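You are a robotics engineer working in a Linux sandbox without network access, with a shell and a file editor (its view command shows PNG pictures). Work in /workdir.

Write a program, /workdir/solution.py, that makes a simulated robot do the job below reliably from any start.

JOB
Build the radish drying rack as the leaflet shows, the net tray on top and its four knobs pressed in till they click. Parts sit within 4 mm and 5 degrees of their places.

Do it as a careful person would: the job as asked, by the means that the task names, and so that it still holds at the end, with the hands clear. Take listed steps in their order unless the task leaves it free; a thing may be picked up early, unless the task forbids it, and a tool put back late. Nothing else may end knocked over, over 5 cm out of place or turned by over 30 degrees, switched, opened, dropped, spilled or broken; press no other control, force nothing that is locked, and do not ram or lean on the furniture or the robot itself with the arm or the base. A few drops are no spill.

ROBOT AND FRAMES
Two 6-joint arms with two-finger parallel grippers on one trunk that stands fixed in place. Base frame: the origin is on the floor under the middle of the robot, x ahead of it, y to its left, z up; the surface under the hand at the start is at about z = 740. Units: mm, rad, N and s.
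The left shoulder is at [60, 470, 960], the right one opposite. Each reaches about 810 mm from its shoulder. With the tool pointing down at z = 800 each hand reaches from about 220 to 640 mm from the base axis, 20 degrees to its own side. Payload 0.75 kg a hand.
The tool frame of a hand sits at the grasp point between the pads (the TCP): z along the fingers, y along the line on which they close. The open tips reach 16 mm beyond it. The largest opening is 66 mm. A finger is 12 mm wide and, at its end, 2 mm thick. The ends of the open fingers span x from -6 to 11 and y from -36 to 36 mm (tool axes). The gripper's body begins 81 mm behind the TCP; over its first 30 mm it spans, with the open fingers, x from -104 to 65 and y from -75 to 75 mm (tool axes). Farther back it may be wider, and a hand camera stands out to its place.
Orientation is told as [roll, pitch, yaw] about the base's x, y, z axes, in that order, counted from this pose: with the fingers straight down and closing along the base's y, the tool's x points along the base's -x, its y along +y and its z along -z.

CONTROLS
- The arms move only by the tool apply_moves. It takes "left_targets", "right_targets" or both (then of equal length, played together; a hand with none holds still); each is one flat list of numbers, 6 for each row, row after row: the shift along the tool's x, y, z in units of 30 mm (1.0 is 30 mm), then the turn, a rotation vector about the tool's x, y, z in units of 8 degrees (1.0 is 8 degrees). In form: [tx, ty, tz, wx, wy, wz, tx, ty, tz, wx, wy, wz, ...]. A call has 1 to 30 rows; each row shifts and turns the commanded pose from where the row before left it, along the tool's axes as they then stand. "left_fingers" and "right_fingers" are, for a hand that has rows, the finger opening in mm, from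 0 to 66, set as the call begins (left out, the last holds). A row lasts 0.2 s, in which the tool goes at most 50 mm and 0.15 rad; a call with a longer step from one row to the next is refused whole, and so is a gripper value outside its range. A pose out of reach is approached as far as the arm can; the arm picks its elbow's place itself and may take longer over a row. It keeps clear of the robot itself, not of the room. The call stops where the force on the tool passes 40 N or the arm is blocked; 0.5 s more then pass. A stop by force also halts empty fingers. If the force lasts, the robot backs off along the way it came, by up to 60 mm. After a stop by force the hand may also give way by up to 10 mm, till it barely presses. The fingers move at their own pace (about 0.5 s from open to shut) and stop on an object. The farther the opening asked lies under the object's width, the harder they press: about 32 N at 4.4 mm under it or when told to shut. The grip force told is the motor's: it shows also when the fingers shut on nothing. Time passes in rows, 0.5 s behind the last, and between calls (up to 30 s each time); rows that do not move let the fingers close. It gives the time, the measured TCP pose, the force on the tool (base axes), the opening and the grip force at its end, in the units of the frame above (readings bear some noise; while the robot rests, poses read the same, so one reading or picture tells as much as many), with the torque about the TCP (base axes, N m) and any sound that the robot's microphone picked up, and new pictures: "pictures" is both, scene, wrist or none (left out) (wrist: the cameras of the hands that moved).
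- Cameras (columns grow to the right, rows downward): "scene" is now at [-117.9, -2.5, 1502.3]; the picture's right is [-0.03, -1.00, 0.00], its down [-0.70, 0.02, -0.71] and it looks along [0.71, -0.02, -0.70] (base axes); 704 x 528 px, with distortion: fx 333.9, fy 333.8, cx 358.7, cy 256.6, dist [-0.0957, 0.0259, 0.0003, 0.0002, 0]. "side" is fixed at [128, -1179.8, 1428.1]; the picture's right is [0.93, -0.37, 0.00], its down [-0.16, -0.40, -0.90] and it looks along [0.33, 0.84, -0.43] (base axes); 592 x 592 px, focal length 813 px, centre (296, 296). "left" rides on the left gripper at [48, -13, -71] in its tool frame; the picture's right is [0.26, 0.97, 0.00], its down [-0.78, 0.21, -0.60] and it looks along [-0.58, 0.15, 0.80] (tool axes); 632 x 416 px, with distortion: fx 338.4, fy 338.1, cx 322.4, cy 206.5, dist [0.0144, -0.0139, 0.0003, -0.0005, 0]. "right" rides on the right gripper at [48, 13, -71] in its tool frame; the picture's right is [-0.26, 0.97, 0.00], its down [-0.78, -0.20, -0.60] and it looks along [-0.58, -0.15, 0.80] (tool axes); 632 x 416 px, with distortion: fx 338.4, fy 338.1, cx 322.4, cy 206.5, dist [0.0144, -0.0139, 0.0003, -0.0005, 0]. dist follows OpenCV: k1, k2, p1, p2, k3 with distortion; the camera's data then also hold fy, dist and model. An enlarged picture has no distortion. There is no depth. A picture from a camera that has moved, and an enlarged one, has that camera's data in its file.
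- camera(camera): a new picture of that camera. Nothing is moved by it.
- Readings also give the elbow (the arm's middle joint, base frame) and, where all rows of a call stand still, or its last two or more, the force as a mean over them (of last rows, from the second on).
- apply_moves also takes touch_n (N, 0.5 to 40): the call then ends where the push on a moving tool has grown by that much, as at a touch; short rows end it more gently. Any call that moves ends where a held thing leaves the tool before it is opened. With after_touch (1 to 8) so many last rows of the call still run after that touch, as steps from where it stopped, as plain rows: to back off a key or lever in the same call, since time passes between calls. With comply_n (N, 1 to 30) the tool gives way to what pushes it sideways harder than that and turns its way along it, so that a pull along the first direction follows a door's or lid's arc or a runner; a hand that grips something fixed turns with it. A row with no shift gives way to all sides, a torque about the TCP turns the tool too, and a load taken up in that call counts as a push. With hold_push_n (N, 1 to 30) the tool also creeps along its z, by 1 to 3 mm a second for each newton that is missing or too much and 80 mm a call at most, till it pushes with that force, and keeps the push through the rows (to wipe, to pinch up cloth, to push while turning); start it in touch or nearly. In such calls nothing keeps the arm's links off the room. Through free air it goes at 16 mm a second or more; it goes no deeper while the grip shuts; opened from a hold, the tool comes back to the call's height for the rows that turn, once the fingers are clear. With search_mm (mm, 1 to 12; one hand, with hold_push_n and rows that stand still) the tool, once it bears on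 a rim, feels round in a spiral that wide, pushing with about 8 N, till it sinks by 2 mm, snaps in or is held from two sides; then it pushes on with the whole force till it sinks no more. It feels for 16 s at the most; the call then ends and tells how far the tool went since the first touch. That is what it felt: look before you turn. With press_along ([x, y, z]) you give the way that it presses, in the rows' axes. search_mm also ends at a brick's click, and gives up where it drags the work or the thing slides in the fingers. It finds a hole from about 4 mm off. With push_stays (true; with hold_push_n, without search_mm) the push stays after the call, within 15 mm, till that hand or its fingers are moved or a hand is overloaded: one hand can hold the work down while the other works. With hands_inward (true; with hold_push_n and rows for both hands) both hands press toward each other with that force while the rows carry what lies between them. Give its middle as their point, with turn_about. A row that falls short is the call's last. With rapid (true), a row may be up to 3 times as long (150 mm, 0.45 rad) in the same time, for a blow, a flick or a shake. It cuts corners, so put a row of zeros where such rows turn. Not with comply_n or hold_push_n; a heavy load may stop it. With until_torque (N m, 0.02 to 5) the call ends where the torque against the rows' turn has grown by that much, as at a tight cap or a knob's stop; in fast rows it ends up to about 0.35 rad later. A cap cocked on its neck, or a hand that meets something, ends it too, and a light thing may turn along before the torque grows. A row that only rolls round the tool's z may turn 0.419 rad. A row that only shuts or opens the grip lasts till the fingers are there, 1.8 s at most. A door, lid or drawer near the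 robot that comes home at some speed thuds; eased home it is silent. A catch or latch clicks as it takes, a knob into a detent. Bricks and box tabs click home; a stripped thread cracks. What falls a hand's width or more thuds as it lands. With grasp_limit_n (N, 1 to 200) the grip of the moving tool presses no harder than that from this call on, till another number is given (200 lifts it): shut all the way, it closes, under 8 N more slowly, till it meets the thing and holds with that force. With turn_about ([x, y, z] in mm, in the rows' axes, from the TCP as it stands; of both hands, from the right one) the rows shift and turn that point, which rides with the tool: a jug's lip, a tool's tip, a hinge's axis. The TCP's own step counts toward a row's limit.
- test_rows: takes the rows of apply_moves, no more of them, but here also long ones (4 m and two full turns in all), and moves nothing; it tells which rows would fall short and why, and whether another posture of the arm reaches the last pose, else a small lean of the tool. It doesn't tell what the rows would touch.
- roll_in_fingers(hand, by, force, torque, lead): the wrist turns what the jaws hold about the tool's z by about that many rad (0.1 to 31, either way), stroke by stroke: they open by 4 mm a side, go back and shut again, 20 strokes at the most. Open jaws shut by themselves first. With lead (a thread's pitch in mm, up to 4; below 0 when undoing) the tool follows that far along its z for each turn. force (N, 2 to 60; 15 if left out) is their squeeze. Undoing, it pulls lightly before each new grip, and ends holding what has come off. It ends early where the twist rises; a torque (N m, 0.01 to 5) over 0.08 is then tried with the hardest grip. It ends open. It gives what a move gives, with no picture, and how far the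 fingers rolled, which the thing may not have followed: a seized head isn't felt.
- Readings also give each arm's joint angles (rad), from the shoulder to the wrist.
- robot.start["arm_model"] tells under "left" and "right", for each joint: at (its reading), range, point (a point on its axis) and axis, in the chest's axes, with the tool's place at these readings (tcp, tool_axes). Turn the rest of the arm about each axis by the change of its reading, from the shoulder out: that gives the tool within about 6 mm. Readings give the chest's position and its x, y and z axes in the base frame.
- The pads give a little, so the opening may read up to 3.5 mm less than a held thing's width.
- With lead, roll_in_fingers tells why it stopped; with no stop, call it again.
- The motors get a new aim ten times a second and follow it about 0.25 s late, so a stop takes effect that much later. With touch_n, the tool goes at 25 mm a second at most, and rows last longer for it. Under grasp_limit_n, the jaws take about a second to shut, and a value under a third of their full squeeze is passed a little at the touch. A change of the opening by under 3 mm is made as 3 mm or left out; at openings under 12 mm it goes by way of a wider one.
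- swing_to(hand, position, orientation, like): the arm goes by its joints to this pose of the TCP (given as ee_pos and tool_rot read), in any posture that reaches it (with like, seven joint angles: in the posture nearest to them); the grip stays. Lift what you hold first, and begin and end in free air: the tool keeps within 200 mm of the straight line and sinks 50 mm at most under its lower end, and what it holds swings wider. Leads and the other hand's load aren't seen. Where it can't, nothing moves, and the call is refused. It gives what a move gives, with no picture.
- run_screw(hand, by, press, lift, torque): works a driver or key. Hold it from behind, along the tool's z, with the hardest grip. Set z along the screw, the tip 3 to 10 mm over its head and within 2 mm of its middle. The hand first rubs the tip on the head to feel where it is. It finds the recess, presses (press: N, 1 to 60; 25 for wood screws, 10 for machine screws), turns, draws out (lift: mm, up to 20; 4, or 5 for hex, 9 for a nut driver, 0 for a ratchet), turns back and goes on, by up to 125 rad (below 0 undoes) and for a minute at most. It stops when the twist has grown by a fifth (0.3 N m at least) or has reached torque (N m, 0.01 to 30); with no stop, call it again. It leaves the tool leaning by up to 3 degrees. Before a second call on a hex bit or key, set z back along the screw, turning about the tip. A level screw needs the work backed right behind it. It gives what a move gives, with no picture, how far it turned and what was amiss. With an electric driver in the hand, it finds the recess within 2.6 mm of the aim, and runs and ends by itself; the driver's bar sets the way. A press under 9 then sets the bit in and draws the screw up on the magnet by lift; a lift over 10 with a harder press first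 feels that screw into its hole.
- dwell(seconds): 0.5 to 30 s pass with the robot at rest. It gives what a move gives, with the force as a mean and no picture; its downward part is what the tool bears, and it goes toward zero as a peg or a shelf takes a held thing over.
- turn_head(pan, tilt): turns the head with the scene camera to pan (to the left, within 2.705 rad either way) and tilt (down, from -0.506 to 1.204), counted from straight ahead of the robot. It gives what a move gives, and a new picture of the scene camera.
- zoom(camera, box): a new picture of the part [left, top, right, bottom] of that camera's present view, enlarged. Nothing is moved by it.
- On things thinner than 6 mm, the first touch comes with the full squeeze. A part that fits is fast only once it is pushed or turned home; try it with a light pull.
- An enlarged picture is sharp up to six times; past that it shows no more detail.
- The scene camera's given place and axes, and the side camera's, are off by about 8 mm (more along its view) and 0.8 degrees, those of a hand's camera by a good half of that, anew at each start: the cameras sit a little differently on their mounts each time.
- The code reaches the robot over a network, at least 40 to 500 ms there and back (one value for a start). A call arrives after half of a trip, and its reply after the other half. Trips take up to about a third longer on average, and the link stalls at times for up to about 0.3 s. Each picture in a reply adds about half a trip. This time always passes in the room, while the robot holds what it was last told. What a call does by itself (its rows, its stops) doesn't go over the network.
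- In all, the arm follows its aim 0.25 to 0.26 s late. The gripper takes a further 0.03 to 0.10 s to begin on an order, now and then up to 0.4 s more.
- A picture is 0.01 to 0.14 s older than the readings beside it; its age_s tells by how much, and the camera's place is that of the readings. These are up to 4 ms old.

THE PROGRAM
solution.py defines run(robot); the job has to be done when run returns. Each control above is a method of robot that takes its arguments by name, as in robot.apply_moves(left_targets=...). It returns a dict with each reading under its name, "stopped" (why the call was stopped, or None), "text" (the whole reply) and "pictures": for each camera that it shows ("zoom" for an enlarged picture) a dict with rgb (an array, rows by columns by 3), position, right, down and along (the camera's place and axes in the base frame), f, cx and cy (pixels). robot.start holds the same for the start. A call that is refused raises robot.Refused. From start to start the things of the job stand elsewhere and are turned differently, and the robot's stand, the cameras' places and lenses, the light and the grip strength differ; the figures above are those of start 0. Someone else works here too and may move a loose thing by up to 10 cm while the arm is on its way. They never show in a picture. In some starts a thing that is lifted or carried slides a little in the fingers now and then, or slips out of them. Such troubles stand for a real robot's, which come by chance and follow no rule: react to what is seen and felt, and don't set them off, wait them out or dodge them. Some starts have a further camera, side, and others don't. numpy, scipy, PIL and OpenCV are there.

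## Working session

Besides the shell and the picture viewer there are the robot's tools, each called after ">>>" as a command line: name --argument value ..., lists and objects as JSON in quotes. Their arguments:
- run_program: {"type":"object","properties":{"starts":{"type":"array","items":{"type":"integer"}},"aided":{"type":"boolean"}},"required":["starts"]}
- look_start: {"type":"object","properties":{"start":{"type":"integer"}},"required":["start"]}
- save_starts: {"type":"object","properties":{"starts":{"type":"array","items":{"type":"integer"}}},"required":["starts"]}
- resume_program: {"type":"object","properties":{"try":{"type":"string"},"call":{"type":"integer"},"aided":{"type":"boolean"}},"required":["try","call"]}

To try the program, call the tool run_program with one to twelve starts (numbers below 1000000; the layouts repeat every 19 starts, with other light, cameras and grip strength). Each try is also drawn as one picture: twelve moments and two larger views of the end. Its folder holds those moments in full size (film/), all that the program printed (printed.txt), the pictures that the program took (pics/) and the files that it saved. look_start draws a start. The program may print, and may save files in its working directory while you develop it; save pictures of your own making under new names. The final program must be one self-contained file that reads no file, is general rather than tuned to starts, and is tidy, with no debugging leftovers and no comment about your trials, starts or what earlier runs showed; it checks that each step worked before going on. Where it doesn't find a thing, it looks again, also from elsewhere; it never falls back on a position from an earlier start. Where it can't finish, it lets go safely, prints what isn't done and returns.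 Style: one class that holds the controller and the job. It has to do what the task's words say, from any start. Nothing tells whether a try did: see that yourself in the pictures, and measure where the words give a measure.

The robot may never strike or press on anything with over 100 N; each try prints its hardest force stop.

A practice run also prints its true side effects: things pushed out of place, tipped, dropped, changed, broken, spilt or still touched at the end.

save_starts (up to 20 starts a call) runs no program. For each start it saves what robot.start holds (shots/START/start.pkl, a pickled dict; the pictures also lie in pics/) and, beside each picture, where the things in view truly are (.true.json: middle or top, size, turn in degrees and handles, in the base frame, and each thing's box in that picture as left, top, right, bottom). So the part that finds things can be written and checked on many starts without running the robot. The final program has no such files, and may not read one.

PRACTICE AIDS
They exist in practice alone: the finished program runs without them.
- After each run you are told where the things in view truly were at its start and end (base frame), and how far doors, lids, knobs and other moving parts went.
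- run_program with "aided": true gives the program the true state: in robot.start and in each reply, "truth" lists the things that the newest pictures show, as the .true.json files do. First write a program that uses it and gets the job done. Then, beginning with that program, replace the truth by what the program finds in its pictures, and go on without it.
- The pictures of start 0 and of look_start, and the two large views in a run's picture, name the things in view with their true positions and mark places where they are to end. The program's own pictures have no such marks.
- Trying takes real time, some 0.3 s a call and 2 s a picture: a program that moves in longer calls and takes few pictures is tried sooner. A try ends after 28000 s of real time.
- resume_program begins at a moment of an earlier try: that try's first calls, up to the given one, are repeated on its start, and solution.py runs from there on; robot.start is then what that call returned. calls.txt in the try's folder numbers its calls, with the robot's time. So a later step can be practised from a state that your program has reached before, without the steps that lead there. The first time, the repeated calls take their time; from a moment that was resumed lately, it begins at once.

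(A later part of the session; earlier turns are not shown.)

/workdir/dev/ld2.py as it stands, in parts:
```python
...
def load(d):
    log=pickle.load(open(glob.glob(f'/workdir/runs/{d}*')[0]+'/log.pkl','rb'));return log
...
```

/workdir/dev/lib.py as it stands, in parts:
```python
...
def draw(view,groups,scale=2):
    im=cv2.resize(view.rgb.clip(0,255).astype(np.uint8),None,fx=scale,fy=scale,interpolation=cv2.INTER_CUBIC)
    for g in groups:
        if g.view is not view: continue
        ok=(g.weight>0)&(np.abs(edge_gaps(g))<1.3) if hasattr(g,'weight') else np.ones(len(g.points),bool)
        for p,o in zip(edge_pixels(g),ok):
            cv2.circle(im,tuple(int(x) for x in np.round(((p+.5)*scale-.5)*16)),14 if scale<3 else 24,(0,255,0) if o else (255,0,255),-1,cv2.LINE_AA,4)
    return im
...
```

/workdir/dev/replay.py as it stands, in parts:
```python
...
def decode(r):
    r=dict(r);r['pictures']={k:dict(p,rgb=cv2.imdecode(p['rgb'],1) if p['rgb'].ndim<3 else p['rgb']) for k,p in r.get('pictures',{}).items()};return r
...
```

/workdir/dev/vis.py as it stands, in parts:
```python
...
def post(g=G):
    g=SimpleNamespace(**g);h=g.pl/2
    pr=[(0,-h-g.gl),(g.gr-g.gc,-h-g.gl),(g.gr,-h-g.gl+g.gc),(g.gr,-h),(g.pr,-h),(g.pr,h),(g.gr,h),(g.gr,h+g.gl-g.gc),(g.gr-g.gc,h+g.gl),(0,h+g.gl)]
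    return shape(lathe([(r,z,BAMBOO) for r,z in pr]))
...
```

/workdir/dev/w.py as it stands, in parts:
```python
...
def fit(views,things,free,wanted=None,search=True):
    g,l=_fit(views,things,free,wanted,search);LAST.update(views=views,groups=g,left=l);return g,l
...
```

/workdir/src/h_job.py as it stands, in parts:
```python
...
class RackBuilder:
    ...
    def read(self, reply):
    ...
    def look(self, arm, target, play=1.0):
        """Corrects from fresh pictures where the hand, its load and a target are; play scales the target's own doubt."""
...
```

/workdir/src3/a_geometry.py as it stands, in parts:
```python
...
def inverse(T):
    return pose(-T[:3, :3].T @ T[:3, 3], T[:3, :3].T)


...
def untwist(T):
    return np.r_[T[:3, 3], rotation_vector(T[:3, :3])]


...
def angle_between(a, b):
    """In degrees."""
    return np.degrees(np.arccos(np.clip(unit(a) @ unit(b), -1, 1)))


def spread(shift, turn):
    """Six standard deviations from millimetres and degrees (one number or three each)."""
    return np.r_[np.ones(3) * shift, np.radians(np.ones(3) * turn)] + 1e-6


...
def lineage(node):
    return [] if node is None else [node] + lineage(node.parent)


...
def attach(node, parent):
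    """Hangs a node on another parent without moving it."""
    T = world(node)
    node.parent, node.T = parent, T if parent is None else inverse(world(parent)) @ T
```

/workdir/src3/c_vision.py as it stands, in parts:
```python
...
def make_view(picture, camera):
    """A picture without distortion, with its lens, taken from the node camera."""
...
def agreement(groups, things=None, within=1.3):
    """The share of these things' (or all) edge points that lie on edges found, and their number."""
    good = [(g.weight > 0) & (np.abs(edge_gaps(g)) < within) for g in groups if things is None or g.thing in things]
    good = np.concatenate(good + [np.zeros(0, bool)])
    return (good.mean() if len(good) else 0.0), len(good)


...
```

```bash
cd /workdir; for d in runs/05[5-9]* runs/06*; do echo "== $d: $(cut -c1-420 $d/printed.txt | tr '\n' ' ')"; done; cat dev/replay.py dev/lib.py; ls runs/069_start94 | head -30
```

```text
== runs/055_start83: [407.7, -92.3, 906.8] [ 1.5  1.5 -0.4] POP h1 2 steps 2 foot 0.8 1.2 1.2 top -0.7 -0.5 est 2.7 F -3.3 -3.4 1.3 t 1 z 892.0 n 70 [(70, 'thud, thud')] 10 POP h1 8 steps 6 foot 0.3 0.5 1.3 top 0.4 -0.1 est 0.5 F -2.6 -3.7 1.3 t 0 z 892.0 n 192 [(192, 'thud, thud')] 6 end gone 
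== runs/056_start83: POP glide 1 n 66 tries 1 foot 0.6 0.3 1.7 top 0.2 0.2 F -0.3 0.1 1.4 t 1 z 893.0 sway [0, 0, 0, 0] spring -0.1 0.2 -0.9 [(66, 'thud, thud')] 10 end gone 
== runs/057_start83: POP loose 0 n 34 tries 1 grip 23.1 w 0.0 foot 1.5 1.8 1.3 top 1.3 1.9 F -2.1 -1.1 6.3 t 0 z 891.0 sway [1, 1, 1, 2] spring 0.1 -0.1 -0.1 [(34, 'thud, thud')] 10 end gone 
== runs/058_start83: POP slip 12 n 671 tries 1 grip 2.9 w 0.8 foot -1.7 -0.1 -4.4 top -2.2 -0.7 F -1.7 -0.9 2.9 t 3 z 891.0 sway [0, 0, 0, 0] spring -0.3 0.2 -1.6 [(671, 'thud, thud, thud, thud'), (672, 'thud, thud')] 10 end gone 
== runs/059_start83: POP stroke 3 n 245 tries 3 t0 2 went 1.0 0.6 -18.7 foot 1.3 1.3 -13.0 top 1.3 1.3 F 0.5 0.3 3.1 t 1 z 891.0 sway [0, 0, 0, 90, 90, 0] spring -1.1 -1.0 -3.1 [(203, 'thud, thud'), (204, 'thud, thud, thud, thud')] 3 POP stroke 6 n 416 tries 1 t0 0 went 1.1 1.0 -16.6 foot 1.8 1.5 -12.1 top 2.0 0.9 F -0.1 0.5 3.1 t 0 z 891.0 sway [0, 0, 0, 90, 90, 90, 0] spring -1.5 -0.3 -3.6 [(414, 'thud, thud')] 1 POP stroke 18 n 829 tries 2 t0 2 went 1.3 0.5 -17.2 foot 1.0 1.3 -11.8 top 0.7 0.5 F -0.3 -0.8 3.6 t 2 z 891.0 sway [0, 0, 0, 90, 90, 90, 0] spring -0.4 -0.8 -2.2 [] 1 end gone 
== runs/060_start83: POP stroke 4 n 198 tries 3 went 1.3 0.6 -9.1 F 0.6 -1.0 4.2 t1 z891 sway 000 -> t2 z891 sway 000 foot 0.8 0.4 -12.5 spring -1.3 -0.1 -4.7 [(198, 'thud')] 4 end gone 
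== runs/061_start80: [393.4, 127.8, 814.1] [-0.9  0.9  7.5] a 2 pops 0 [(18.1,), (18, 18.1, 2.8), (18.5, 18.1, 3.2), (19, 18.1, 3.2), (19.5, 18.1, 3.1), (20, 18.1, 3.5), (20.5, 21.2, 0.0), (21, 21.2, 0.0), (22, 21.2, 0.0)] b 2 pops 0 [(18.3,), (19, 18.3, 2.7), (19.4, 18.3, 2.9), (19.8, 18.3, 2.3), (20.2, 18.3, 0.9), (20.6, 21.4, 0.1), (21, 21.4, 0.1)] c 2 pops 0 [(18.1,), (19, 18.3, 0.9), (20, 18.3, 0.5), (21, 21.2, 0.0), (22, 21.2, 0.0), (23, 21.2, 0.1)] d 2 pops 0 [(18.3,), (18.5, 18.3, 2.7), (20.1, 18.1, 3.3), (21.7, 21.4, 0.0), (23.3, 24.4, 0.0)] e 2 pops 0 [(18.3,), (16, 18.3, 3.5), (19, 18.3, 2.6), (20, 18.1, 3.1), (21, 21.2, 0.0)] f 2 pops 0 [(18.1,), (19.5, 18.1, 3.1), (20.5, 21.0, 0.0), (21.5, 21.0, 0.1)] 
== runs/062_start80: [393.4, 127.8, 814.1] [-0.9  1.   7.5] end no entry 
== runs/063_start88: The rack is built and its four knobs have clicked. 1073 calls 1578s cpu 169 | 173:the post does not go into its place | 287:the post does not go into its place | 680:the post is not where it was 
== runs/063_start89: Not done: upper posts, net tray, knobs (the board is not where it was). 1013 calls 1943s cpu 217 | 111:the knob is not where it was | 419:the post does not go into its place | 502:the post does not go into its place | 718:the post is not where it was | 819:the post does not go into its place | 899:the post does not go into its place | 975:the post does not go into its place | 984:the board is not where it was | 993:the board is not where it was 
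== runs/063_start90: The rack is built and its four knobs have clicked. 1390 calls 2046s cpu 341 | 151:the knob cannot be set down as it is held | 401:the post does not go into its place | 560:the post does not go into its place | 768:the post is not where it was | 928:the post does not go into its place | 1322:the knob does not go into its place 
== runs/063_start91: Not done: upper posts, net tray, knobs (the board is not to be seen). 1382 calls 2038s cpu 317 | 137:the drip tray is not where it was | 252:the post does not go into its place | 343:the post does not go into its place | 439:the post does not go into its place | 516:the post does not go into its place | 789:the post does not go into its place | 1336:the board is not to be seen | 1345:the board is not to be seen | 1354:the board is not to be seen | 1363:the board is not to be seen | 137 
== runs/063_start92: The rack is built and its four knobs have clicked. 1040 calls 1554s cpu 283 | 111:the knob slipped out of the left hand | 573:the post is not where it was | 716:the post is not where it was 
== runs/063_start93: The rack is built and its four knobs have clicked. 1398 calls 1955s cpu 196 | 275:the post does not go into its place | 678:the post does not go into its place | 884:the post is not where it was | 1229:the knob does not go into its place | 1329:the knob does not go into its place 
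== runs/064_start88: 
== runs/065_start88: Traceback (most recent call last):   File "solution.py", line 2030, in run     x.drive(arm,joint_line(arm.q,raised(arm,arm.q,max(960,place_of(arm.hand)[2]),0),40)+joint_line(raised(arm,arm.q,max(960,place_of(arm.hand)[2]),0),x.reach(arm,shifted(T,40*UP)),40)+joint_line(x.reach(arm,shifted(T,40*UP)),x.reach(arm,shifted(T,10*UP)),15))                                                                                                                                                       ~~~~~~~^^^^^^^^^^^^^^^^^^^^^^   File "solution.py", line 1396, in reach     raise RuntimeError(f"the {arm.name} arm cannot reach") RuntimeError: the left arm cannot reach  
== runs/066_start88: 
== runs/067_start88: 
== runs/068_start88: Not done: upper posts, net tray, knobs (a part cannot be brought to its place). 508 calls 919s cpu 165 | 134:the post is not where it was | 471:a part cannot be brought to its place | 478:a part cannot be brought to its place | 485:a part cannot be brought to its place | 492:a part cannot be brought to its place | 499:a part cannot be brought to its place | 506:a part cannot be brought to its place 
== runs/068_start89: Not done: lower posts, slatted tray, upper posts, net tray, knobs (it takes too many steps). 1782 calls 4300s cpu 482 | 140:the knob is not where it was | 276:the post is not where it was | 295:the drip tray is not where it was | 308:the post cannot be set down as it is held | 345:the post is not where it was | 352:the post is not where it was | 395:the post is not where it was | 482:the post slipped out of the left hand | 629:the post is not where it was | 669:the post is not where it was | 723:the post is  
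== runs/068_start91: Not done: slatted tray, upper posts, net tray, knobs (the board is not to be seen). 448 calls 856s cpu 255 | 330:the board is not to be seen | 339:the board is not to be seen | 402:the board is not to be seen | 411:the board is not to be seen | 420:the board is not to be seen | 429:the board is not to be seen | 438:the board is not to be seen | 447:the board is not to be seen 
== runs/068_start93: The rack is built and its four knobs have clicked. 720 calls 1168s cpu 146 | 471:the post is not where it was 
== runs/069_start88: The rack is built and its four knobs have clicked. 702 calls 1173s cpu 146 | 446:the post is not where it was 
== runs/069_start89: Not done: knobs (a knob is not to be found). 935 calls 2012s cpu 238 | 89:the knob slipped out of the left hand | 470:the post is not where it was | 557:the post is not where it was | 784:there is no free way for the left arm | 805:the knob slipped out of the left hand | 825:a knob is not to be found | 843:a knob is not to be found | 861:a knob is not to be found | 879:a knob is not to be found | 897:a knob is not to be found | 915:a knob is not to be found | 9 
== runs/069_start91: The rack is built and its four knobs have clicked. 744 calls 1258s cpu 181 
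== runs/069_start94: Not done: knobs (a part cannot be brought to its place). 1236 calls 1927s cpu 324 | 369:the left hand did not get hold of the knob | 383:the left arm stopped: stopped in row 1 (left hand): the force on the tool passed its limit at 40 N (the readings are from after the stop); the commanded pose is now the measured one | 426:the post is not where it was | 439:the left hand did not get hold of the knob | 453:the left hand did not get hold of the knob | 744:the knob does not g 
== runs/069_start95: The rack is built and its four knobs have clicked. 757 calls 1301s cpu 347 
== runs/069_start96: Not done: upper posts, net tray, knobs (a post is not to be found). 876 calls 1798s cpu 375 | 261:the post is not where it was | 290:the post slipped out of the right hand | 537:the slatted tray slipped out of the left hand | 729:a post is not to be found | 748:a post is not to be found | 766:a post is not to be found | 784:a post is not to be found | 802:a post is not to be found | 820:a post is not to be found | 838:a post is not to be found | 856:a post is not to be found | 874:a  
== runs/069_start97: Not done: upper posts, net tray, knobs (the slatted tray is not where it was). 699 calls 1382s cpu 171 | 435:the slatted tray is not where it was | 463:the slatted tray is not where it was | 494:the post is not where it was | 526:the slatted tray is not where it was | 535:the board is not where it was | 577:the slatted tray is not where it was | 602:the board is not where it was | 609:the board is not where it was | 677:the slatted tray is not where it was 
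== runs/069_start98: The rack is built and its four knobs have clicked. 704 calls 1162s cpu 183 | 360:the post is not where it was | 483:the knob is not where it was 
# replays a try offline up to a call, with the try's own code; gives the builder and the module's globals
import glob,pickle,os,sys,cv2,numpy as np,types,tempfile
class Stop(BaseException): pass
def decode(r):
    r=dict(r);r['pictures']={k:dict(p,rgb=cv2.imdecode(p['rgb'],1) if p['rgb'].ndim<3 else p['rgb']) for k,p in r.get('pictures',{}).items()};return r
def state(d,N):
    D=glob.glob(f'/workdir/runs/{d}*')[0];f=f'{D}/state_{N}.pkl'
    if os.path.exists(f): return pickle.load(open(f,'rb'))
    log=pickle.load(open(D+'/log.pkl','rb'));cwd=os.getcwd();os.chdir(tempfile.mkdtemp())
    G={'__name__':'x'};exec(open(D+'/solution.py').read(),G)
    class Fake:
        start=log[0][2];Refused=KeyError;n=0
        def __getattr__(s,name):
            def g(**k):
                Fake.n+=1
                if Fake.n>N: raise Stop
                assert log[Fake.n][0]==name,(Fake.n,name,log[Fake.n][0])
                return decode(log[Fake.n][2])
            return g
    b=G['RackBuilder'](Fake())
    try: b.work()
    except Stop: pass
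    os.chdir(cwd);st={k:v for k,v in b.__dict__.items() if k!='robot'};pickle.dump(st,open(f,'wb'));return st
def collect(d,method='look'):
    """States (and arguments) just before each call of a method, with the number of calls made by then."""
    D=glob.glob(f'/workdir/runs/{d}*')[0];f=f'{D}/states_{method}.pkl'
    if os.path.exists(f): return pickle.load(open(f,'rb'))
    log=pickle.load(open(D+'/log.pkl','rb'));cwd=os.getcwd();os.chdir(tempfile.mkdtemp())
    G={'__name__':'x'};exec(open(D+'/solution.py').read(),G);out=[]
    class Fake:
        start=log[0][2];Refused=KeyError;n=0
        def __getattr__(s,name):
            def g(**k):
                Fake.n+=1
                if Fake.n>=len(log) or log[Fake.n][0]!=name: raise Stop
                return decode(log[Fake.n][2])
            return g
    B=G['RackBuilder'];orig=getattr(B,method)
    def hook(s,*a,**k):
        out.append((Fake.n,pickle.dumps(({k:v for k,v in s.__dict__.items() if k not in('robot','head_picture')},a))));return orig(s,*a,**k)
    setattr(B,method,hook)
    try: B(Fake()).work()
    except Stop: pass
    os.chdir(cwd);pickle.dump(out,open(f,'wb'));return out
if __name__=='__main__':
    for d in sys.argv[1:]: print(d,len(collect(d)))
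import glob,time,pickle,json,sys
import os
for _p in sorted(glob.glob(os.environ.get('SRC','/workdir/src')+'/*.py')): exec(compile(open(_p).read(),_p,'exec'))
np.set_printoptions(precision=2,suppress=True,linewidth=170)
def draw(view,groups,scale=2):
    im=cv2.resize(view.rgb.clip(0,255).astype(np.uint8),None,fx=scale,fy=scale,interpolation=cv2.INTER_CUBIC)
    for g in groups:
        if g.view is not view: continue
        ok=(g.weight>0)&(np.abs(edge_gaps(g))<1.3) if hasattr(g,'weight') else np.ones(len(g.points),bool)
        for p,o in zip(edge_pixels(g),ok):
            cv2.circle(im,tuple(int(x) for x in np.round(((p+.5)*scale-.5)*16)),14 if scale<3 else 24,(0,255,0) if o else (255,0,255),-1,cv2.LINE_AA,4)
    return im
def mont(ims,n,path,scale=1):
    h=max(i.shape[0] for i in ims);w=max(i.shape[1] for i in ims)
    ims=[np.pad(i,((0,h-i.shape[0]),(0,w-i.shape[1]),(0,0))) for i in ims]
    while len(ims)%n: ims.append(ims[0]*0)
    m=np.vstack([np.hstack(ims[i:i+n]) for i in range(0,len(ims),n)])
    if scale!=1: m=cv2.resize(m,None,fx=scale,fy=scale,interpolation=cv2.INTER_AREA if scale<1 else cv2.INTER_CUBIC)
    cv2.imwrite(path,m[...,::-1])
def truth_things(T):
    out=[];seen=set()
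    for t in T:
        c=np.array(t['centre']);a=np.radians(t['yaw']);n=t['name']
        if (n,tuple(c)) in seen: continue
        seen.add((n,tuple(c)))
        if 'tray' in n: out.append(part(n,pose(c-[0,0,16],about_z(a))))
        elif 'knob' in n:
            R=about_z(a+np.pi)@about_y(np.pi/2);out.append(part('knob',pose(c-4.5*R[:,2],R)))
    P=np.array(sorted({tuple(t['centre']) for t in T if 'post' in t['name']}));dy=[o for o in out if o.kind=='drip tray'][0].T[1,3]
    for side in (P[P[:,1]>dy],P[P[:,1]<dy]):
        if len(side)<4: continue
        d=unit(side[-1]-side[0]);c=side.mean(0)-48*d
        b=part('board',pose([c[0],c[1],740],about_z(bearing(d))));out.append(b)
        for k in range(2,6): out.append(part('post',pose(HOLES[k]),b))
    return out
def shot(s):
    r=pickle.load(open(f'/workdir/shots/{s}/start.pkl','rb'));T=[]
    for f in sorted(glob.glob(f'/workdir/shots/{s}/pics/*.true.json')):
        t=json.load(open(f));T+=t if isinstance(t,list) else t['things']
    return r,truth_things(T)
calls.txt
dbg.txt
film
film.png
fit_0052_knob.jpg
fit_0060_hold.jpg
fit_0063_hold.jpg
fit_0078_knob.jpg
fit_0081_knob.jpg
fit_0092_hold.jpg
fit_0094_hold.jpg
fit_0104_knob.jpg
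fit_0107_drip_tray.jpg
fit_0124_post.jpg
fit_0132_hold.jpg
fit_0134_drip_tray.jpg
fit_0143_drip_tray.jpg
fit_0151_drip_tray.jpg
fit_0160_drip_tray.jpg
fit_0167_hold.jpg
fit_0171_drip_tray.jpg
fit_0174_post.jpg
fit_0176_post.jpg
fit_0186_hold.jpg
fit_0188_drip_tray.jpg
fit_0196_drip_tray.jpg
fit_0203_hold.jpg
fit_0207_drip_tray.jpg
fit_0210_post.jpg
fit_0213_post.jpg
```

```bash
cd /workdir; df -h . | tail -1; du -sh runs; ls runs/069_start88/*.pkl runs/069_start9*/*.pkl; (cd dev; timeout 560 python replay.py 069_start88 069_start96 069_start89 > ../my/c1.txt 2>&1 &  timeout 560 python replay.py 069_start97 069_start91 069_start98 > ../my/c2.txt 2>&1; wait); cat my/c1.txt my/c2.txt
```

```text
/dev/vda        252G  8.8G   73G  11% /
7.1G	runs
runs/069_start88/log.pkl
runs/069_start91/log.pkl
runs/069_start94/log.pkl
runs/069_start95/log.pkl
runs/069_start96/log.pkl
runs/069_start97/log.pkl
runs/069_start98/log.pkl
Not done: upper posts, net tray, knobs (the slatted tray is not where it was).
069_start97 100
The rack is built and its four knobs have clicked.
069_start91 105
The rack is built and its four knobs have clicked.
069_start98 96
```

```bash
cd /workdir; ls runs/069*/states*; (cd dev; nohup python replay.py 069_start96 069_start89 > ../my/c1.txt 2>&1 &  nohup python replay.py 069_start94 069_start95 > ../my/c2.txt 2>&1 & ) ; grep -h "LEAN" runs/069*/dbg.txt | sed -e 's/.*rel \(.*\) moved.*a=\([0-9.\/]*\) all.*LEAN/\1 \2 LEAN/' | cut -c1-170 | head -90
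```

```text
runs/069_start88/states_look.pkl
runs/069_start91/states_look.pkl
runs/069_start96/states_look.pkl
runs/069_start97/states_look.pkl
runs/069_start98/states_look.pkl
0.3 -0.2 0.6 0.89/158 LEAN 0.1 true t0 z801 sway  went -1.9 0.9 -30.3 h 0.6  hold -0.5 -0.0 -1.0 0.2 -0.3 -0.1 a=0.77/148
0.1 -0.1 0.4 0.94/108 LEAN 0.3 true t0 z801 sway 0 went 0.7 -0.8 -16.8 h 0.2  hold -0.2 0.2 -0.5 -0.1 0.3 0.0 a=0.71/137
0.0 0.3 1.7 0.95/165 LEAN 0.4 true t0 z801 sway 00 went 3.8 0.5 -16.8 h 1.0  hold -0.8 0.3 -2.3 -0.3 0.2 0.1 a=0.77/146
0.2 0.2 0.4 0.93/222 LEAN 0.3 true t0 z801 sway 000 went 0.5 0.1 -16.1 h 0.6  hold -0.8 0.1 -0.7 0.0 -0.3 -0.0 a=0.73/124
0.0 -0.4 1.0 0.93/134 LEAN 0.2 true t0 z891 sway 0000 went 1.5 -0.9 -13.3 h -0.1  hold -1.1 -0.4 -0.3 0.2 -0.1 -0.1 a=0.74/137
-0.3 -0.2 0.5 0.90/185 LEAN 0.2 true t0 z891 sway 00000 went 0.0 -0.3 -20.5 h 0.4  hold -0.3 -0.3 -1.0 0.1 -0.1 -0.0 a=0.53/116
0.3 0.5 0.2 0.90/297 LEAN 0.2 true t0 z891 sway 000000 went 0.5 0.4 -16.9 h 0.2  hold -0.7 0.4 -0.3 0.0 -0.2 0.0 a=0.76/144
-0.1 0.9 0.5 0.91/181 LEAN 0.1 true t0 z891 sway 0000000 went 1.4 1.3 -16.7 h 0.3  hold -0.5 0.4 -0.3 0.1 -0.1 -0.0 a=0.47/107
0.3 -0.0 -0.0 0.94/143 LEAN 0.3 true t0 z801 sway  went 0.6 -0.4 -18.7 h 0.2  hold -0.4 -0.1 -0.3 -0.2 0.1 0.0 a=0.72/168
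-0.0 0.1 0.4 0.93/194 LEAN 0.5 true t2 z801 sway 0 went 3.7 -2.0 -14.4 h 0.7  hold -1.4 0.7 -0.9 0.3 0.4 0.0 a=0.68/155
-0.0 -0.3 0.0 0.89/101 LEAN 0.1 true t0 z801 sway 00 went 0.5 -0.1 -13.9 h -0.3  hold -0.8 -0.1 0.6 -0.0 0.1 0.0 a=0.58/147
0.4 -0.1 0.6 0.85/170 LEAN 0.1 true t0 z801 sway 00 went 2.7 -2.6 -16.3 h 0.1  hold -0.8 0.5 -0.4 0.1 -0.1 0.0 a=0.54/142
0.3 0.0 1.0 0.88/285 LEAN 0.1 true t0 z891 sway 0000 went 1.3 0.4 -18.2 h 0.0  hold -0.5 0.6 -0.8 0.1 -0.3 -0.0 a=0.68/158
-0.1 -0.1 0.5 0.86/231 LEAN 0.4 true t0 z891 sway 0000 went 1.8 -1.3 -15.0 h 0.3  hold -0.7 -0.0 -0.8 0.1 -0.3 -0.1 a=0.61/135
0.3 0.5 0.9 0.79/153 LEAN 0.5 true t0 z891 sway 000000 went 1.3 1.3 -12.5 h 0.4  hold -1.1 -0.1 -0.5 -0.1 0.4 0.1 a=0.67/139
-0.0 0.6 0.9 0.81/221 LEAN 0.5 true t0 z891 sway 0000000 went 0.7 1.9 -15.6 h 0.4  hold -0.9 0.4 -0.5 -0.2 0.2 0.2 a=0.50/104
0.0 -0.4 -0.0 0.88/106 LEAN 0.4 true t0 z801 sway  went 0.1 -0.9 -12.2 h 0.0  hold -0.9 0.1 0.4 0.0 0.3 -0.0 a=0.67/129
0.3 0.3 0.1 0.90/229 LEAN 0.2 true t0 z801 sway 0 went 1.9 -2.1 -18.2 h 0.7  hold -0.6 0.5 -0.4 0.2 0.0 -0.1 a=0.60/125
-0.0 -0.2 -0.3 0.83/161 LEAN 0.3 true t0 z801 sway 00 went 1.5 1.0 -17.3 h -0.0  hold 0.1 -0.3 0.2 -0.0 -0.4 -0.0 a=0.83/139
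0.0 0.1 0.4 0.95/175 LEAN 0.4 true t0 z801 sway 000 went 2.0 2.6 -16.0 h 0.4  hold -0.2 0.3 -0.6 0.4 -0.2 -0.1 a=0.66/146
0.3 -0.3 1.5 0.79/239 LEAN 0.5 true t0 z891 sway 0000 went 2.3 -1.8 -13.0 h 0.2  hold -1.4 0.1 -1.1 0.2 0.3 -0.1 a=0.66/127
0.1 0.3 0.3 0.84/221 LEAN 0.9 true t1 z891 sway 00000 went 0.9 -0.9 -15.3 h 0.6  hold -0.3 1.2 -0.7 0.7 0.2 -0.6 a=0.24/85
-0.2 -0.3 0.3 0.93/207 LEAN 0.1 true t0 z891 sway 000000 went 2.2 0.1 -16.1 h 0.1  hold -0.2 -0.6 -0.5 0.0 -0.2 -0.0 a=0.71/157
0.5 -0.1 -0.0 0.85/196 LEAN 0.3 true t0 z891 sway 0000000 went 2.0 2.1 -17.9 h 0.4  hold -0.4 -0.1 -0.3 -0.0 -0.3 -0.0 a=0.53/137
0.5 -0.1 0.3 0.92/193 LEAN 0.1 true t0 z801 sway  went 0.8 -0.2 -20.6 h 0.5  hold -0.5 0.4 -0.8 -0.0 -0.2 0.0 a=0.61/153
1.6 -0.8 2.7 0.68/202 LEAN 0.7 true t0 z801 sway 0 went -0.5 0.3 -22.7 h -1.3  hold -0.5 0.5 -0.5 -0.1 0.3 0.1 a=0.60/129
-0.3 -0.3 0.3 0.97/181 LEAN 0.7 true t0 z801 sway 00 went 1.2 -0.2 -13.5 h -0.9  hold 0.8 -0.1 0.1 0.1 -0.8 -0.0 a=0.57/148
0.1 -0.3 0.5 0.89/176 LEAN 0.2 true t0 z801 sway 000 went 3.2 2.6 -17.0 h 0.8  hold -0.5 -0.3 -1.4 0.1 -0.1 -0.0 a=0.71/153
-0.1 0.1 0.4 0.88/271 LEAN 0.1 true t0 z891 sway 0000 went -0.3 0.6 -16.4 h -0.8  hold 0.2 0.5 0.6 0.1 -0.1 -0.0 a=0.48/104
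0.1 -0.2 1.0 0.77/268 LEAN 0.7 true t0 z891 sway 00000 went 1.0 -3.1 -19.6 h 1.9  hold -1.3 -1.3 -2.2 -0.6 0.2 0.2 a=0.04/97
0.6 -0.0 0.1 0.87/104 LEAN 0.3 true t0 z891 sway 000000 went 2.5 -0.2 -17.3 h -0.0  hold -0.4 0.2 -0.2 -0.1 0.2 0.0 a=0.42/143
0.0 -0.2 0.8 0.69/204 LEAN 3.2 true t0 z891 sway 0000000 went 2.1 1.7 -15.3 h -0.6  hold -0.9 0.1 0.8 0.3 -3.3 -0.2 a=0.58/112
0.0 0.4 0.6 0.72/189 LEAN 0.1 true t0 z891 sway 0000000 went 2.1 1.9 -20.8 h 0.3  hold -0.7 0.6 -0.2 -0.0 -0.3 0.0 a=0.54/127
0.2 -0.4 0.1 0.91/125 LEAN 0.2 true t0 z801 sway  went 0.5 1.0 -22.2 h 0.2  hold 0.4 0.4 -0.4 -0.1 -0.2 0.1 a=0.67/156
0.4 -0.0 -0.3 0.91/144 LEAN 0.4 true t0 z801 sway 0 went 2.0 -1.4 -16.0 h 0.0  hold -0.3 0.4 0.2 -0.2 -0.3 0.1 a=0.55/121
1.2 1.1 0.4 0.88/113 LEAN 0.5 true t0 z801 sway 00 went 2.1 1.3 -18.6 h 0.3  hold -1.1 -0.2 -0.0 0.1 0.3 -0.1 a=0.68/154
0.3 0.1 0.3 0.92/275 LEAN 0.2 true t0 z801 sway 000 went 0.9 0.6 -15.7 h -0.0  hold -0.1 -0.7 -0.3 -0.1 -0.2 0.0 a=0.46/124
0.1 0.2 -0.0 0.85/137 LEAN 0.2 true t0 z891 sway 0000 went 0.6 0.5 -18.4 h 0.1  hold -0.2 0.4 -0.1 -0.1 -0.3 0.0 a=0.63/170
0.4 -0.1 0.2 0.89/357 LEAN 0.3 true t0 z891 sway 00000 went 1.9 -1.0 -14.8 h 0.0  hold -0.5 -0.1 -0.2 -0.0 -0.2 -0.0 a=0.45/137
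0.2 0.1 -0.0 0.81/270 LEAN 0.3 true t0 z891 sway 000000 went 0.4 0.1 -16.2 h -1.6  hold 0.5 -0.0 1.6 -0.1 -0.2 0.1 a=0.65/124
0.5 -0.1 0.6 0.80/264 LEAN 2.3 true t0 z891 sway 0000000 went 1.6 1.3 -18.4 h -0.8  hold -0.7 -0.3 1.1 -0.1 -2.4 0.0 a=0.73/84
0.2 -0.0 0.9 0.73/191 LEAN 0.4 true t0 z891 sway 0000000 went 1.5 1.4 -25.0 h 0.1  hold -0.6 -0.1 -0.7 -0.2 0.1 0.2 a=0.57/122
-0.0 -0.2 0.2 0.96/192 LEAN 0.2 true t0 z801 sway  went 0.9 0.0 -19.1 h 0.4  hold -0.1 0.4 -0.7 0.2 -0.1 -0.0 a=0.72/150
0.2 -0.2 0.8 0.95/292 LEAN 0.3 true t0 z801 sway 0 went 2.1 -1.2 -17.5 h -0.9  hold -0.5 -0.0 0.4 0.0 0.3 -0.0 a=0.64/137
-0.0 0.1 0.3 0.94/180 LEAN 1.1 true t2 z801 sway 00 went 2.2 2.0 -16.2 h 0.9  hold 1.0 -0.6 -1.8 -0.9 -0.4 0.2 a=0.72/157
0.1 0.2 0.1 0.63/38 LEAN 0.2 true t0 z801 sway  went 1.2 3.5 -14.9 h 1.8  hold 1.4 0.3 -1.2 0.1 0.1 0.2 a=0.73/124
0.6 -0.2 0.5 0.90/249 LEAN 0.1 true t0 z801 sway 0 went 1.4 -1.1 -17.9 h 0.6  hold -0.5 0.5 -0.7 -0.1 -0.1 0.0 a=0.55/126
0.1 0.2 0.7 0.95/172 LEAN 0.1 true t0 z801 sway 00 went 1.4 -0.0 -19.0 h 0.5  hold -0.3 -0.1 -1.1 -0.1 -0.1 0.0 a=0.75/149
0.1 -0.1 0.3 0.96/233 LEAN 0.3 true t0 z801 sway 000 went 1.8 2.0 -18.1 h 0.4  hold -0.1 0.1 -0.7 0.1 -0.2 -0.0 a=0.63/134
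0.6 -0.4 0.3 0.80/309 LEAN 0.1 true t0 z891 sway 0000 went 0.9 -0.3 -14.0 h -0.0  hold -0.6 0.4 0.3 0.2 0.0 -0.1 a=0.50/114
0.2 0.3 0.8 0.87/313 LEAN 0.6 true t0 z891 sway 00000 went 0.9 1.7 -15.5 h -1.2  hold -0.1 -0.0 0.7 0.0 -0.7 -0.0 a=0.73/120
-0.1 -0.1 0.2 0.95/201 LEAN 0.2 true t0 z801 sway  went 0.4 -0.7 -16.5 h 0.2  hold -0.2 0.3 -0.3 -0.1 -0.3 0.0 a=0.62/153
0.1 -0.0 0.5 0.92/267 LEAN 0.1 true t0 z801 sway 0 went 0.1 -0.5 -18.4 h 0.7  hold -0.4 -0.1 -1.1 0.1 0.1 -0.0 a=0.53/135
-0.0 -0.1 -0.3 0.89/116 LEAN 0.4 true t0 z801 sway 00 went -0.9 -1.3 -20.3 h 0.2  hold 0.5 -0.3 0.1 0.3 0.1 -0.1 a=0.74/177
0.3 -0.2 0.5 0.92/144 LEAN 0.4 true t0 z801 sway 000 went 1.7 0.7 -18.6 h 0.7  hold -0.6 -0.1 -1.0 0.3 0.2 -0.1 a=0.59/158
0.3 -0.3 0.9 0.81/233 LEAN 0.2 true t0 z891 sway 0000 went 1.6 0.0 -14.2 h 0.1  hold -1.0 0.2 -0.4 0.0 0.1 -0.0 a=0.59/148
0.3 -0.3 0.2 0.43/111 LEAN 0.2 true t0 z891 sway 00000 went 0.2 -1.6 -18.2 h -0.1  hold -0.5 0.7 0.5 0.1 0.1 -0.0 a=0.64/140
-0.3 -0.1 -0.1 0.43/129 LEAN 0.2 true t0 z891 sway 00000 went 0.1 -1.7 -16.6 h 0.7  hold -1.2 0.1 -0.2 0.1 0.3 -0.0 a=0.66/112
0.2 -0.5 -0.2 0.78/275 LEAN 0.2 true t0 z891 sway 00000 went 0.8 -1.2 -6.0 h 0.6  hold -0.8 -0.1 0.3 0.1 0.2 -0.1 a=0.66/102
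0.2 -0.5 0.3 0.88/200 LEAN 0.5 true t0 z785 sway 000099 went 1.4 0.2 -19.2 h -0.5  hold 0.1 -0.5 0.1 -0.1 0.5 0.1 a=0.66/103
1.7 0.3 0.2 0.99/101 LEAN 0.5 true t0 z785 sway 000099 went 0.3 0.7 -19.1 h 0.0  hold -0.2 -2.6 -0.1 0.1 -0.4 -0.0 a=0.63/118
0.7 -0.3 -0.7 0.86/117 LEAN 0.9 true t1 z801 sway  went 2.0 -0.4 -11.7 h 0.4  hold -0.5 1.1 0.8 0.8 -0.0 -0.6 a=0.61/131
0.3 0.3 0.6 0.93/240 LEAN 0.2 true t0 z801 sway 0 went 2.0 -2.1 -16.0 h 0.4  hold -0.2 0.3 -1.1 -0.2 -0.0 0.1 a=0.57/141
0.8 0.3 -0.3 0.92/192 LEAN 0.4 true t0 z801 sway 00 went 3.7 2.8 -16.5 h -0.3  hold -0.8 -0.0 1.2 0.1 0.3 -0.1 a=0.68/128
0.2 0.1 0.6 0.90/230 LEAN 0.1 true t0 z801 sway 000 went 1.9 2.9 -13.9 h 0.4  hold -1.2 0.1 -0.4 0.0 0.1 -0.0 a=0.56/135
1.3 0.4 -0.6 0.73/138 LEAN 0.3 true t0 z891 sway 0000 went 1.2 0.1 -20.0 h 0.5  hold -0.6 0.6 0.7 0.1 -0.1 -0.2 a=0.59/141
0.5 -0.1 0.3 0.81/207 LEAN 0.3 true t0 z891 sway 0000 went 1.9 -1.3 -17.7 h -0.0  hold -0.5 0.4 0.0 0.2 -0.1 -0.1 a=0.27/83
0.2 -0.2 0.3 0.79/299 LEAN 0.5 true t0 z891 sway 000000 went 1.5 1.5 -4.9 h 0.2  hold -0.7 -0.5 -0.3 -0.1 0.4 0.2 a=0.62/140
-0.1 0.3 0.5 0.74/225 LEAN 0.3 true t0 z891 sway 0000000 went 1.2 2.4 -14.9 h -0.0  hold -0.8 0.3 0.1 -0.1 0.2 0.1 a=0.47/133
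```

```bash
cd /workdir; cat > my/n1.py <<'E'
import sys;sys.path.insert(0,'dev')
from lib import *
from replay import decode
import re
out=[]
for d in sys.argv[1:]:
    D=glob.glob(f'/workdir/runs/{d}*')[0]
    S=pickle.load(open(D+'/states_look.pkl','rb'));log=pickle.load(open(D+'/log.pkl','rb'))
    tr={int(m[1]):m[2] for m in re.finditer(r'\[(\d+) \d+s\]   look.*LEAN [\d.]+ true (t\d+)',open(D+'/dbg.txt').read())}
    for n,b in S:
        if n+1 in tr: out.append((d,n+1,tr[n+1],b,log[n+1][2]['pictures']))
    del log
pickle.dump(out,open('my/leans.pkl','wb'));print(len(out))
E
sleep 420; cat my/c1.txt my/c2.txt; ls runs/069*/states*
```

```text
069_start96 95
Not done: knobs (a knob is not to be found).
069_start89 109
runs/069_start88/states_look.pkl
runs/069_start89/states_look.pkl
runs/069_start91/states_look.pkl
runs/069_start94/states_look.pkl
runs/069_start96/states_look.pkl
runs/069_start97/states_look.pkl
runs/069_start98/states_look.pkl
```

```bash
cd /workdir; python my/n1.py 069_start88 069_start89 069_start91 069_start94 069_start96 069_start97 069_start98
cat > my/n2.py <<'E'
import sys;sys.path.insert(0,'dev')
from lib import *
from replay import decode
L=pickle.load(open('my/leans.pkl','rb'));ims=[]
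for d,n,t,b,pics in L:
    st,(arm,seat,*_)=pickle.loads(b);things=st['things'];post=arm.held
    view=make_view(decode({'pictures':pics})['pictures'][arm.name],arm.camera)
    attach(post,seat);T0=post.T
    root=lineage(seat)[-1];H=arm.hand.T
    g,left=fit([view],things+arm.fingers,[(arm.hand,spread(1.2,0.4)),(post,spread((0.25,0.25,0.1),(2,2,0)))],wanted=[post,seat])
    o=deg=untwist(inverse(T0)@post.T)
    print(d,n,t,f'lean {angle_between(T0[:3,2],post.T[:3,2]):.1f}','off',o[:3],'doubt',np.degrees(left[1][3:5]),f'post {agreement(g,[post])[0]:.2f}/{agreement(g,[post])[1]} seat {agreement(g,[seat])[0]:.2f}/{agreement(g,[seat])[1]}','hand',untwist(inverse(H)@arm.hand.T)[:3])
    cv2.imwrite(f'my/tmp/l_{d[-2:]}_{n}.jpg',draw(view,g,1.5)[...,::-1])
E
python my/n2.py
```

```text
60
069_start88 128 t0 lean 0.1 off [-0.01 -0.04  0.01] doubt [0.44 0.84] post 0.75/146 seat 0.88/153 hand [ 0.21 -0.03  1.03]
069_start88 196 t0 lean 0.5 off [0.03 0.05 0.  ] doubt [0.48 0.74] post 0.70/136 seat 0.94/109 hand [0.14 0.06 0.46]
069_start88 229 t0 lean 0.6 off [0.   0.04 0.02] doubt [0.41 0.74] post 0.72/148 seat 0.94/167 hand [ 0.44 -0.38  2.12]
069_start88 265 t0 lean 0.3 off [-0.    0.02  0.01] doubt [0.6  0.86] post 0.62/126 seat 0.93/224 hand [ 0.29 -0.07  0.59]
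069_start88 344 t0 lean 0.3 off [-0.   -0.05  0.  ] doubt [0.44 0.94] post 0.72/138 seat 0.93/134 hand [0.8  0.36 0.45]
069_start88 378 t0 lean 0.4 off [ 0.   -0.01  0.01] doubt [0.5  1.05] post 0.55/118 seat 0.91/187 hand [0.2  0.31 0.88]
069_start88 410 t0 lean 0.1 off [0.01 0.03 0.01] doubt [0.34 0.77] post 0.76/144 seat 0.90/294 hand [ 0.57 -0.42  0.24]
069_start88 443 t0 lean 0.2 off [0.   0.01 0.01] doubt [0.52 1.06] post 0.47/107 seat 0.90/182 hand [ 0.57 -0.25  0.16]
069_start89 180 t0 lean 0.5 off [0.01 0.02 0.01] doubt [0.38 0.56] post 0.72/167 seat 0.94/144 hand [0.09 0.1  0.36]
069_start89 229 t2 lean 1.9 off [0.04 0.04 0.02] doubt [0.37 0.63] post 0.69/153 seat 0.92/193 hand [ 0.01 -0.06  1.07]
069_start89 309 t0 lean 0.5 off [ 0.01 -0.05 -0.  ] doubt [0.44 0.78] post 0.53/157 seat 0.89/101 hand [ 0.32  0.06 -0.36]
069_start89 345 t0 lean 0.8 off [ 0.02 -0.    0.01] doubt [0.4  0.84] post 0.56/145 seat 0.85/169 hand [ 0.22 -0.11  0.59]
069_start89 431 t0 lean 0.4 off [0.02 0.07 0.  ] doubt [0.26 0.76] post 0.64/154 seat 0.88/286 hand [ 0.4  -0.31  0.77]
069_start89 467 t0 lean 0.3 off [ 0.02 -0.02  0.01] doubt [0.35 0.81] post 0.55/137 seat 0.85/236 hand [0.38 0.13 0.84]
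069_start89 520 t0 lean 0.6 off [ 0.03 -0.06  0.01] doubt [0.42 0.91] post 0.67/139 seat 0.79/153 hand [ 0.75 -0.04  0.66]
069_start89 554 t0 lean 0.6 off [-0.    0.01  0.01] doubt [0.77 1.09] post 0.53/105 seat 0.80/224 hand [ 0.67 -0.2   0.52]
069_start91 177 t0 lean 0.8 off [ 0.02 -0.03  0.  ] doubt [0.5 0.8] post 0.71/129 seat 0.88/106 hand [ 0.38 -0.   -0.32]
069_start91 229 t0 lean 0.6 off [ 0.03 -0.    0.  ] doubt [0.67 0.92] post 0.52/125 seat 0.90/228 hand [-0.07 -0.27 -0.04]
069_start91 266 t0 lean 0.1 off [ 0.   -0.02  0.  ] doubt [0.56 0.62] post 0.74/154 seat 0.84/159 hand [-0.25  0.2  -0.2 ]
069_start91 299 t0 lean 0.4 off [ 0.01 -0.    0.01] doubt [0.42 0.66] post 0.64/144 seat 0.95/178 hand [ 0.03 -0.13  0.52]
069_start91 376 t0 lean 0.6 off [-0.   -0.04  0.01] doubt [0.73 0.97] post 0.56/131 seat 0.82/239 hand [ 1.   -0.04  0.9 ]
069_start91 413 t1 lean 1.2 off [ 0.01 -0.01  0.01] doubt [0.95 1.14] post 0.34/104 seat 0.84/222 hand [ 0.   -0.34  0.44]
069_start91 449 t0 lean 0.6 off [ 0.08 -0.09  0.01] doubt [0.49 0.64] post 0.69/156 seat 0.94/207 hand [0.01 0.07 0.49]
069_start91 482 t0 lean 0.1 off [0.   0.01 0.01] doubt [0.45 0.84] post 0.47/135 seat 0.86/196 hand [0.2  0.18 0.35]
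069_start94 171 t0 lean 0.1 off [-0.01  0.11  0.  ] doubt [0.36 0.75] post 0.55/151 seat 0.91/193 hand [ 0.42 -0.15  0.36]
069_start94 207 t0 lean 0.4 off [0.03 0.09 0.  ] doubt [0.44 0.73] post 0.53/130 seat 0.67/199 hand [ 1.9  -0.43  0.82]
069_start94 243 t0 lean 0.8 off [ 0.01 -0.06  0.  ] doubt [0.35 0.59] post 0.48/166 seat 0.97/181 hand [-0.03  0.01  0.4 ]
069_start94 277 t0 lean 0.3 off [-0.   -0.02 -0.  ] doubt [0.38 0.6 ] post 0.51/150 seat 0.88/177 hand [0.26 0.41 0.4 ]
069_start94 356 t0 lean 0.2 off [ 0.05  0.1  -0.  ] doubt [0.35 0.84] post 0.56/128 seat 0.89/274 hand [-0.15 -0.27  0.12]
069_start94 423 t0 lean 0.3 off [0.01 0.01 0.  ] doubt [0.97 1.39] post 0.15/80 seat 0.78/268 hand [ 0.24 -0.16  0.59]
069_start94 506 t0 lean 0.1 off [-0.02  0.01 -0.  ] doubt [0.45 0.68] post 0.60/163 seat 0.86/104 hand [ 0.52 -0.1   0.14]
069_start94 542 t0 lean 0.4 off [-0.    0.02 -0.  ] doubt [0.35 0.88] post 0.42/130 seat 0.74/197 hand [0.01 0.18 0.26]
069_start94 544 t0 lean 0.4 off [-0.    0.04  0.01] doubt [0.36 0.73] post 0.52/126 seat 0.71/194 hand [ 0.35 -0.24  0.33]
069_start96 188 t0 lean 0.8 off [0.06 0.12 0.01] doubt [0.42 0.83] post 0.69/151 seat 0.95/192 hand [-0.16  0.18  0.69]
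069_start96 221 t0 lean 0.3 off [-0.   -0.01 -0.02] doubt [0.5  0.75] post 0.64/145 seat 0.92/292 hand [ 0.54 -0.13 -0.37]
069_start96 258 t2 lean 1.5 off [ 0.01 -0.1   0.01] doubt [0.46 0.85] post 0.67/155 seat 0.94/181 hand [-0.15 -0.21  1.32]
069_start96 393 t0 lean 0.2 off [ 0.   -0.01  0.01] doubt [0.58 0.55] post 0.65/125 seat 0.62/37 hand [-1.1  -0.1   0.81]
069_start96 430 t0 lean 0.1 off [ 0.   -0.01  0.  ] doubt [0.42 0.88] post 0.51/123 seat 0.89/250 hand [ 0.44 -0.41  0.19]
069_start96 466 t0 lean 0.5 off [ 0.04 -0.    0.02] doubt [0.4  0.78] post 0.75/148 seat 0.95/172 hand [ 0.01 -0.11  1.16]
069_start96 502 t0 lean 0.1 off [0.01 0.01 0.01] doubt [0.37 0.77] post 0.61/134 seat 0.96/232 hand [-0.06 -0.11  0.55]
069_start96 669 t0 lean 0.3 off [ 0.03  0.06 -0.  ] doubt [0.39 0.92] post 0.67/144 seat 0.80/309 hand [ 0.62 -0.23 -0.25]
069_start96 726 t0 lean 0.1 off [0.01 0.01 0.01] doubt [0.34 0.96] post 0.64/142 seat 0.87/310 hand [ 0.64 -0.04  0.42]
069_start97 190 t0 lean 0.4 off [0.04 0.09 0.01] doubt [0.4  0.77] post 0.60/147 seat 0.95/202 hand [-0.01  0.13  0.31]
069_start97 244 t0 lean 0.1 off [-0.01 -0.04  0.  ] doubt [0.45 0.96] post 0.41/136 seat 0.93/266 hand [ 0.24 -0.06  0.55]
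069_start97 279 t0 lean 0.2 off [ 0.04 -0.08  0.  ] doubt [0.43 0.67] post 0.66/178 seat 0.89/116 hand [-0.31  0.14 -0.26]
069_start97 314 t0 lean 0.5 off [ 0.02 -0.02  0.01] doubt [0.39 0.61] post 0.61/155 seat 0.92/146 hand [0.14 0.23 0.79]
069_start97 397 t0 lean 0.4 off [0.03 0.05 0.01] doubt [0.36 0.8 ] post 0.59/148 seat 0.82/234 hand [ 0.78 -0.05  0.49]
069_start97 431 t0 lean 0.5 off [ 0.03  0.02 -0.  ] doubt [0.46 0.76] post 0.64/141 seat 0.44/112 hand [ 0.11 -0.43 -0.19]
069_start97 459 t0 lean 0.3 off [0.02 0.06 0.01] doubt [0.59 0.98] post 0.64/122 seat 0.45/126 hand [0.99 0.03 0.28]
069_start97 491 t0 lean 0.1 off [-0.02 -0.05  0.01] doubt [0.5  1.13] post 0.55/111 seat 0.78/277 hand [ 0.56 -0.04 -0.19]
069_start97 561 t0 lean 0.5 off [-0.03 -0.04 -0.01] doubt [0.87 0.77] post 0.75/102 seat 0.88/200 hand [-0.06  0.34  0.43]
069_start97 661 t0 lean 0.8 off [ 0.03  0.05 -0.01] doubt [0.76 0.74] post 0.46/140 seat 0.99/101 hand [ 0.21  1.81 -0.06]
069_start98 126 t1 lean 1.2 off [-0.01  0.05  0.  ] doubt [0.73 0.93] post 0.58/145 seat 0.86/118 hand [-0.05 -0.33 -0.39]
069_start98 162 t0 lean 0.2 off [0.01 0.   0.01] doubt [0.35 0.59] post 0.55/140 seat 0.92/240 hand [ 0.13 -0.35  0.93]
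069_start98 202 t0 lean 0.9 off [ 0.03  0.02 -0.  ] doubt [0.54 0.97] post 0.55/154 seat 0.93/193 hand [ 0.44  0.15 -0.72]
069_start98 237 t0 lean 0.8 off [ 0.02 -0.    0.01] doubt [0.44 0.97] post 0.41/137 seat 0.90/230 hand [ 0.26 -0.04  0.39]
069_start98 321 t0 lean 0.4 off [0.02 0.   0.01] doubt [0.8  0.59] post 0.60/141 seat 0.74/137 hand [ 0.12 -0.34 -0.38]
069_start98 357 t0 lean 0.3 off [ 0. -0.  0.] doubt [0.37 1.08] post 0.55/108 seat 0.81/209 hand [ 0.41 -0.26 -0.01]
069_start98 394 t0 lean 0.8 off [-0.01 -0.03  0.01] doubt [0.47 0.89] post 0.61/140 seat 0.79/299 hand [0.21 0.19 0.64]
069_start98 428 t0 lean 0.6 off [-0.    0.01  0.  ] doubt [0.69 0.79] post 0.49/133 seat 0.73/225 hand [ 0.29 -0.21  0.19]
```

```bash
cd /workdir; for f in $(grep -l "slipped out" runs/0[3-6]*/dbg.txt); do echo "=== $f"; grep -B6 "slipped out" $f | cut -c1-190; done | head -150
```

```text
=== runs/037_start45/dbg.txt
[341 580s]     square n=0 off -0.8 0.0 -0.2
[345 584s]     settle z=20.5 n=2 off 0.3 -0.2 0.1 F -0.3 0.3 1.3
[346 585s]   grip 17.4
[349 588s]     lift n=3 0.5 -1.5 24.3 F -0.8 -0.4 -2.9
[350 589s]   look r   hold -0.0 0.7 -0.3 -0.1 0.1 0.1 a=0.92/91
[352 598s] HEARD thud
[352 598s] !!! the post slipped out of the right hand < send<drive<travel<leave<leave<move<move
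=== runs/063_start92/dbg.txt
[99 305s]   look l knob rel 0.5 0.5 0.9 moved 0.5 0.6 0.0 a=0.89/93 all=0.89/93 
[100 306s]     square n=1 off -0.1 -0.3 -0.0
[105 310s]     settle z=20.7 n=3 off -0.6 -0.5 1.3 F 3.9 -2.8 -1.1
[106 312s]   grip 31.8
[109 316s]     lift n=3 1.1 -1.8 25.2 F 5.9 -5.6 -2.0
[110 316s]   look l   hold 0.8 0.2 -1.5 0.1 0.8 0.3 a=0.87/111
[111 318s] !!! the knob slipped out of the left hand < send<drive<travel<leave<leave<move<move
=== runs/068_start89/dbg.txt
[474 1106s]   look l post rel 1.0 -0.3 1.0 moved 0.5 -0.4 -0.0 a=0.98/102 all=0.98/102 
[474 1106s]     square n=0 off 0.2 -0.3 -0.2
[477 1111s]     settle z=20.7 n=1 off 0.4 0.0 -0.1 F -1.0 -0.1 -1.2
[478 1112s]   grip 17.4
[481 1117s]     lift n=3 -0.2 -0.4 24.5 F 1.8 2.3 -1.9
[482 1118s]   look l  
[482 1118s] !!! the post slipped out of the left hand < send<hand_view<look<look<move<move<fill_corner
=== runs/069_start89/dbg.txt
[78 254s]   look l knob rel -1.9 3.4 0.2 moved -2.1 3.3 0.0 a=0.89/113 all=0.89/113 
[78 254s]     square n=0 off -0.6 0.3 -0.7
[82 260s]     settle z=18.4 n=2 off 0.5 -0.5 -0.5 F -1.4 2.0 1.4
[83 262s]   grip 22.5
[86 266s]     lift n=3 0.3 -1.9 23.1 F 0.2 0.3 -2.3
[87 267s]   look l   hold -0.5 -0.7 -0.5 0.1 0.2 -0.1 a=0.83/152
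[89 281s] !!! the knob slipped out of the left hand < send<drive<travel<leave<leave<move<move
--
[794 1602s]     square n=1 off -0.3 -0.4 -0.3
[799 1609s]     settle z=20.7 n=3 off 0.6 -0.5 1.1 F 1.6 -3.5 -0.4
[800 1610s]   grip 22.5
[803 1615s]     lift n=3 0.5 -0.8 27.1 F 2.8 -7.5 -1.7
[804 1616s]   look l   hold 0.1 -0.4 -0.4 0.1 1.0 0.0 a=0.76/107
[805 1620s] HEARD thud, thud, thud, thud
[805 1620s] !!! the knob slipped out of the left hand < send<drive<travel<leave<leave<move<move
=== runs/069_start96/dbg.txt
[279 622s] survey {'post': 2} net tray 516,-511,0; slatted tray 663,323,0; drip tray 440,-45,0; board 503,-273,0; board 506,122,0; knob 370,-728,12; knob 410,285,12; knob 450,482,12; knob 45
[279 622s] MOVE post 562.3 -162.7 749.5 -> 390.0 -640.0 749.5 right cost 1.7 tilt-in-hand 115
[281 629s]   look r post rel 0.1 -0.0 0.8 moved 0.2 0.1 0.0 a=1.00/106 all=1.00/106 
[281 629s]     square n=0 off 0.4 -0.5 -0.7
[286 634s]     settle z=20.7 n=3 off -0.8 -0.6 -0.6 F 2.9 1.7 -1.1
[287 636s]   grip 17.4
[290 639s] !!! the post slipped out of the right hand < send<slide<lift<lift<move<move<lay_aside
--
[527 1051s]   look l slatted tray rel -0.3 0.0 0.1 moved -0.3 0.1 0.0 a=0.84/688 all=0.84/688 
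[527 1051s]     square n=0 off -0.1 -0.2 0.2
[531 1056s]     settle z=29.4 n=2 off 0.1 -0.2 -0.1 F -5.3 1.1 0.8
[532 1057s]   grip 7.4
[535 1060s]     lift n=3 -1.1 -0.8 21.7 F -1.1 -0.5 -2.3
[536 1061s]   look l   hold -0.3 0.7 0.3 0.8 0.0 0.1 a=0.94/444
[537 1064s] !!! the slatted tray slipped out of the left hand < send<drive<travel<leave<leave<move<move
```

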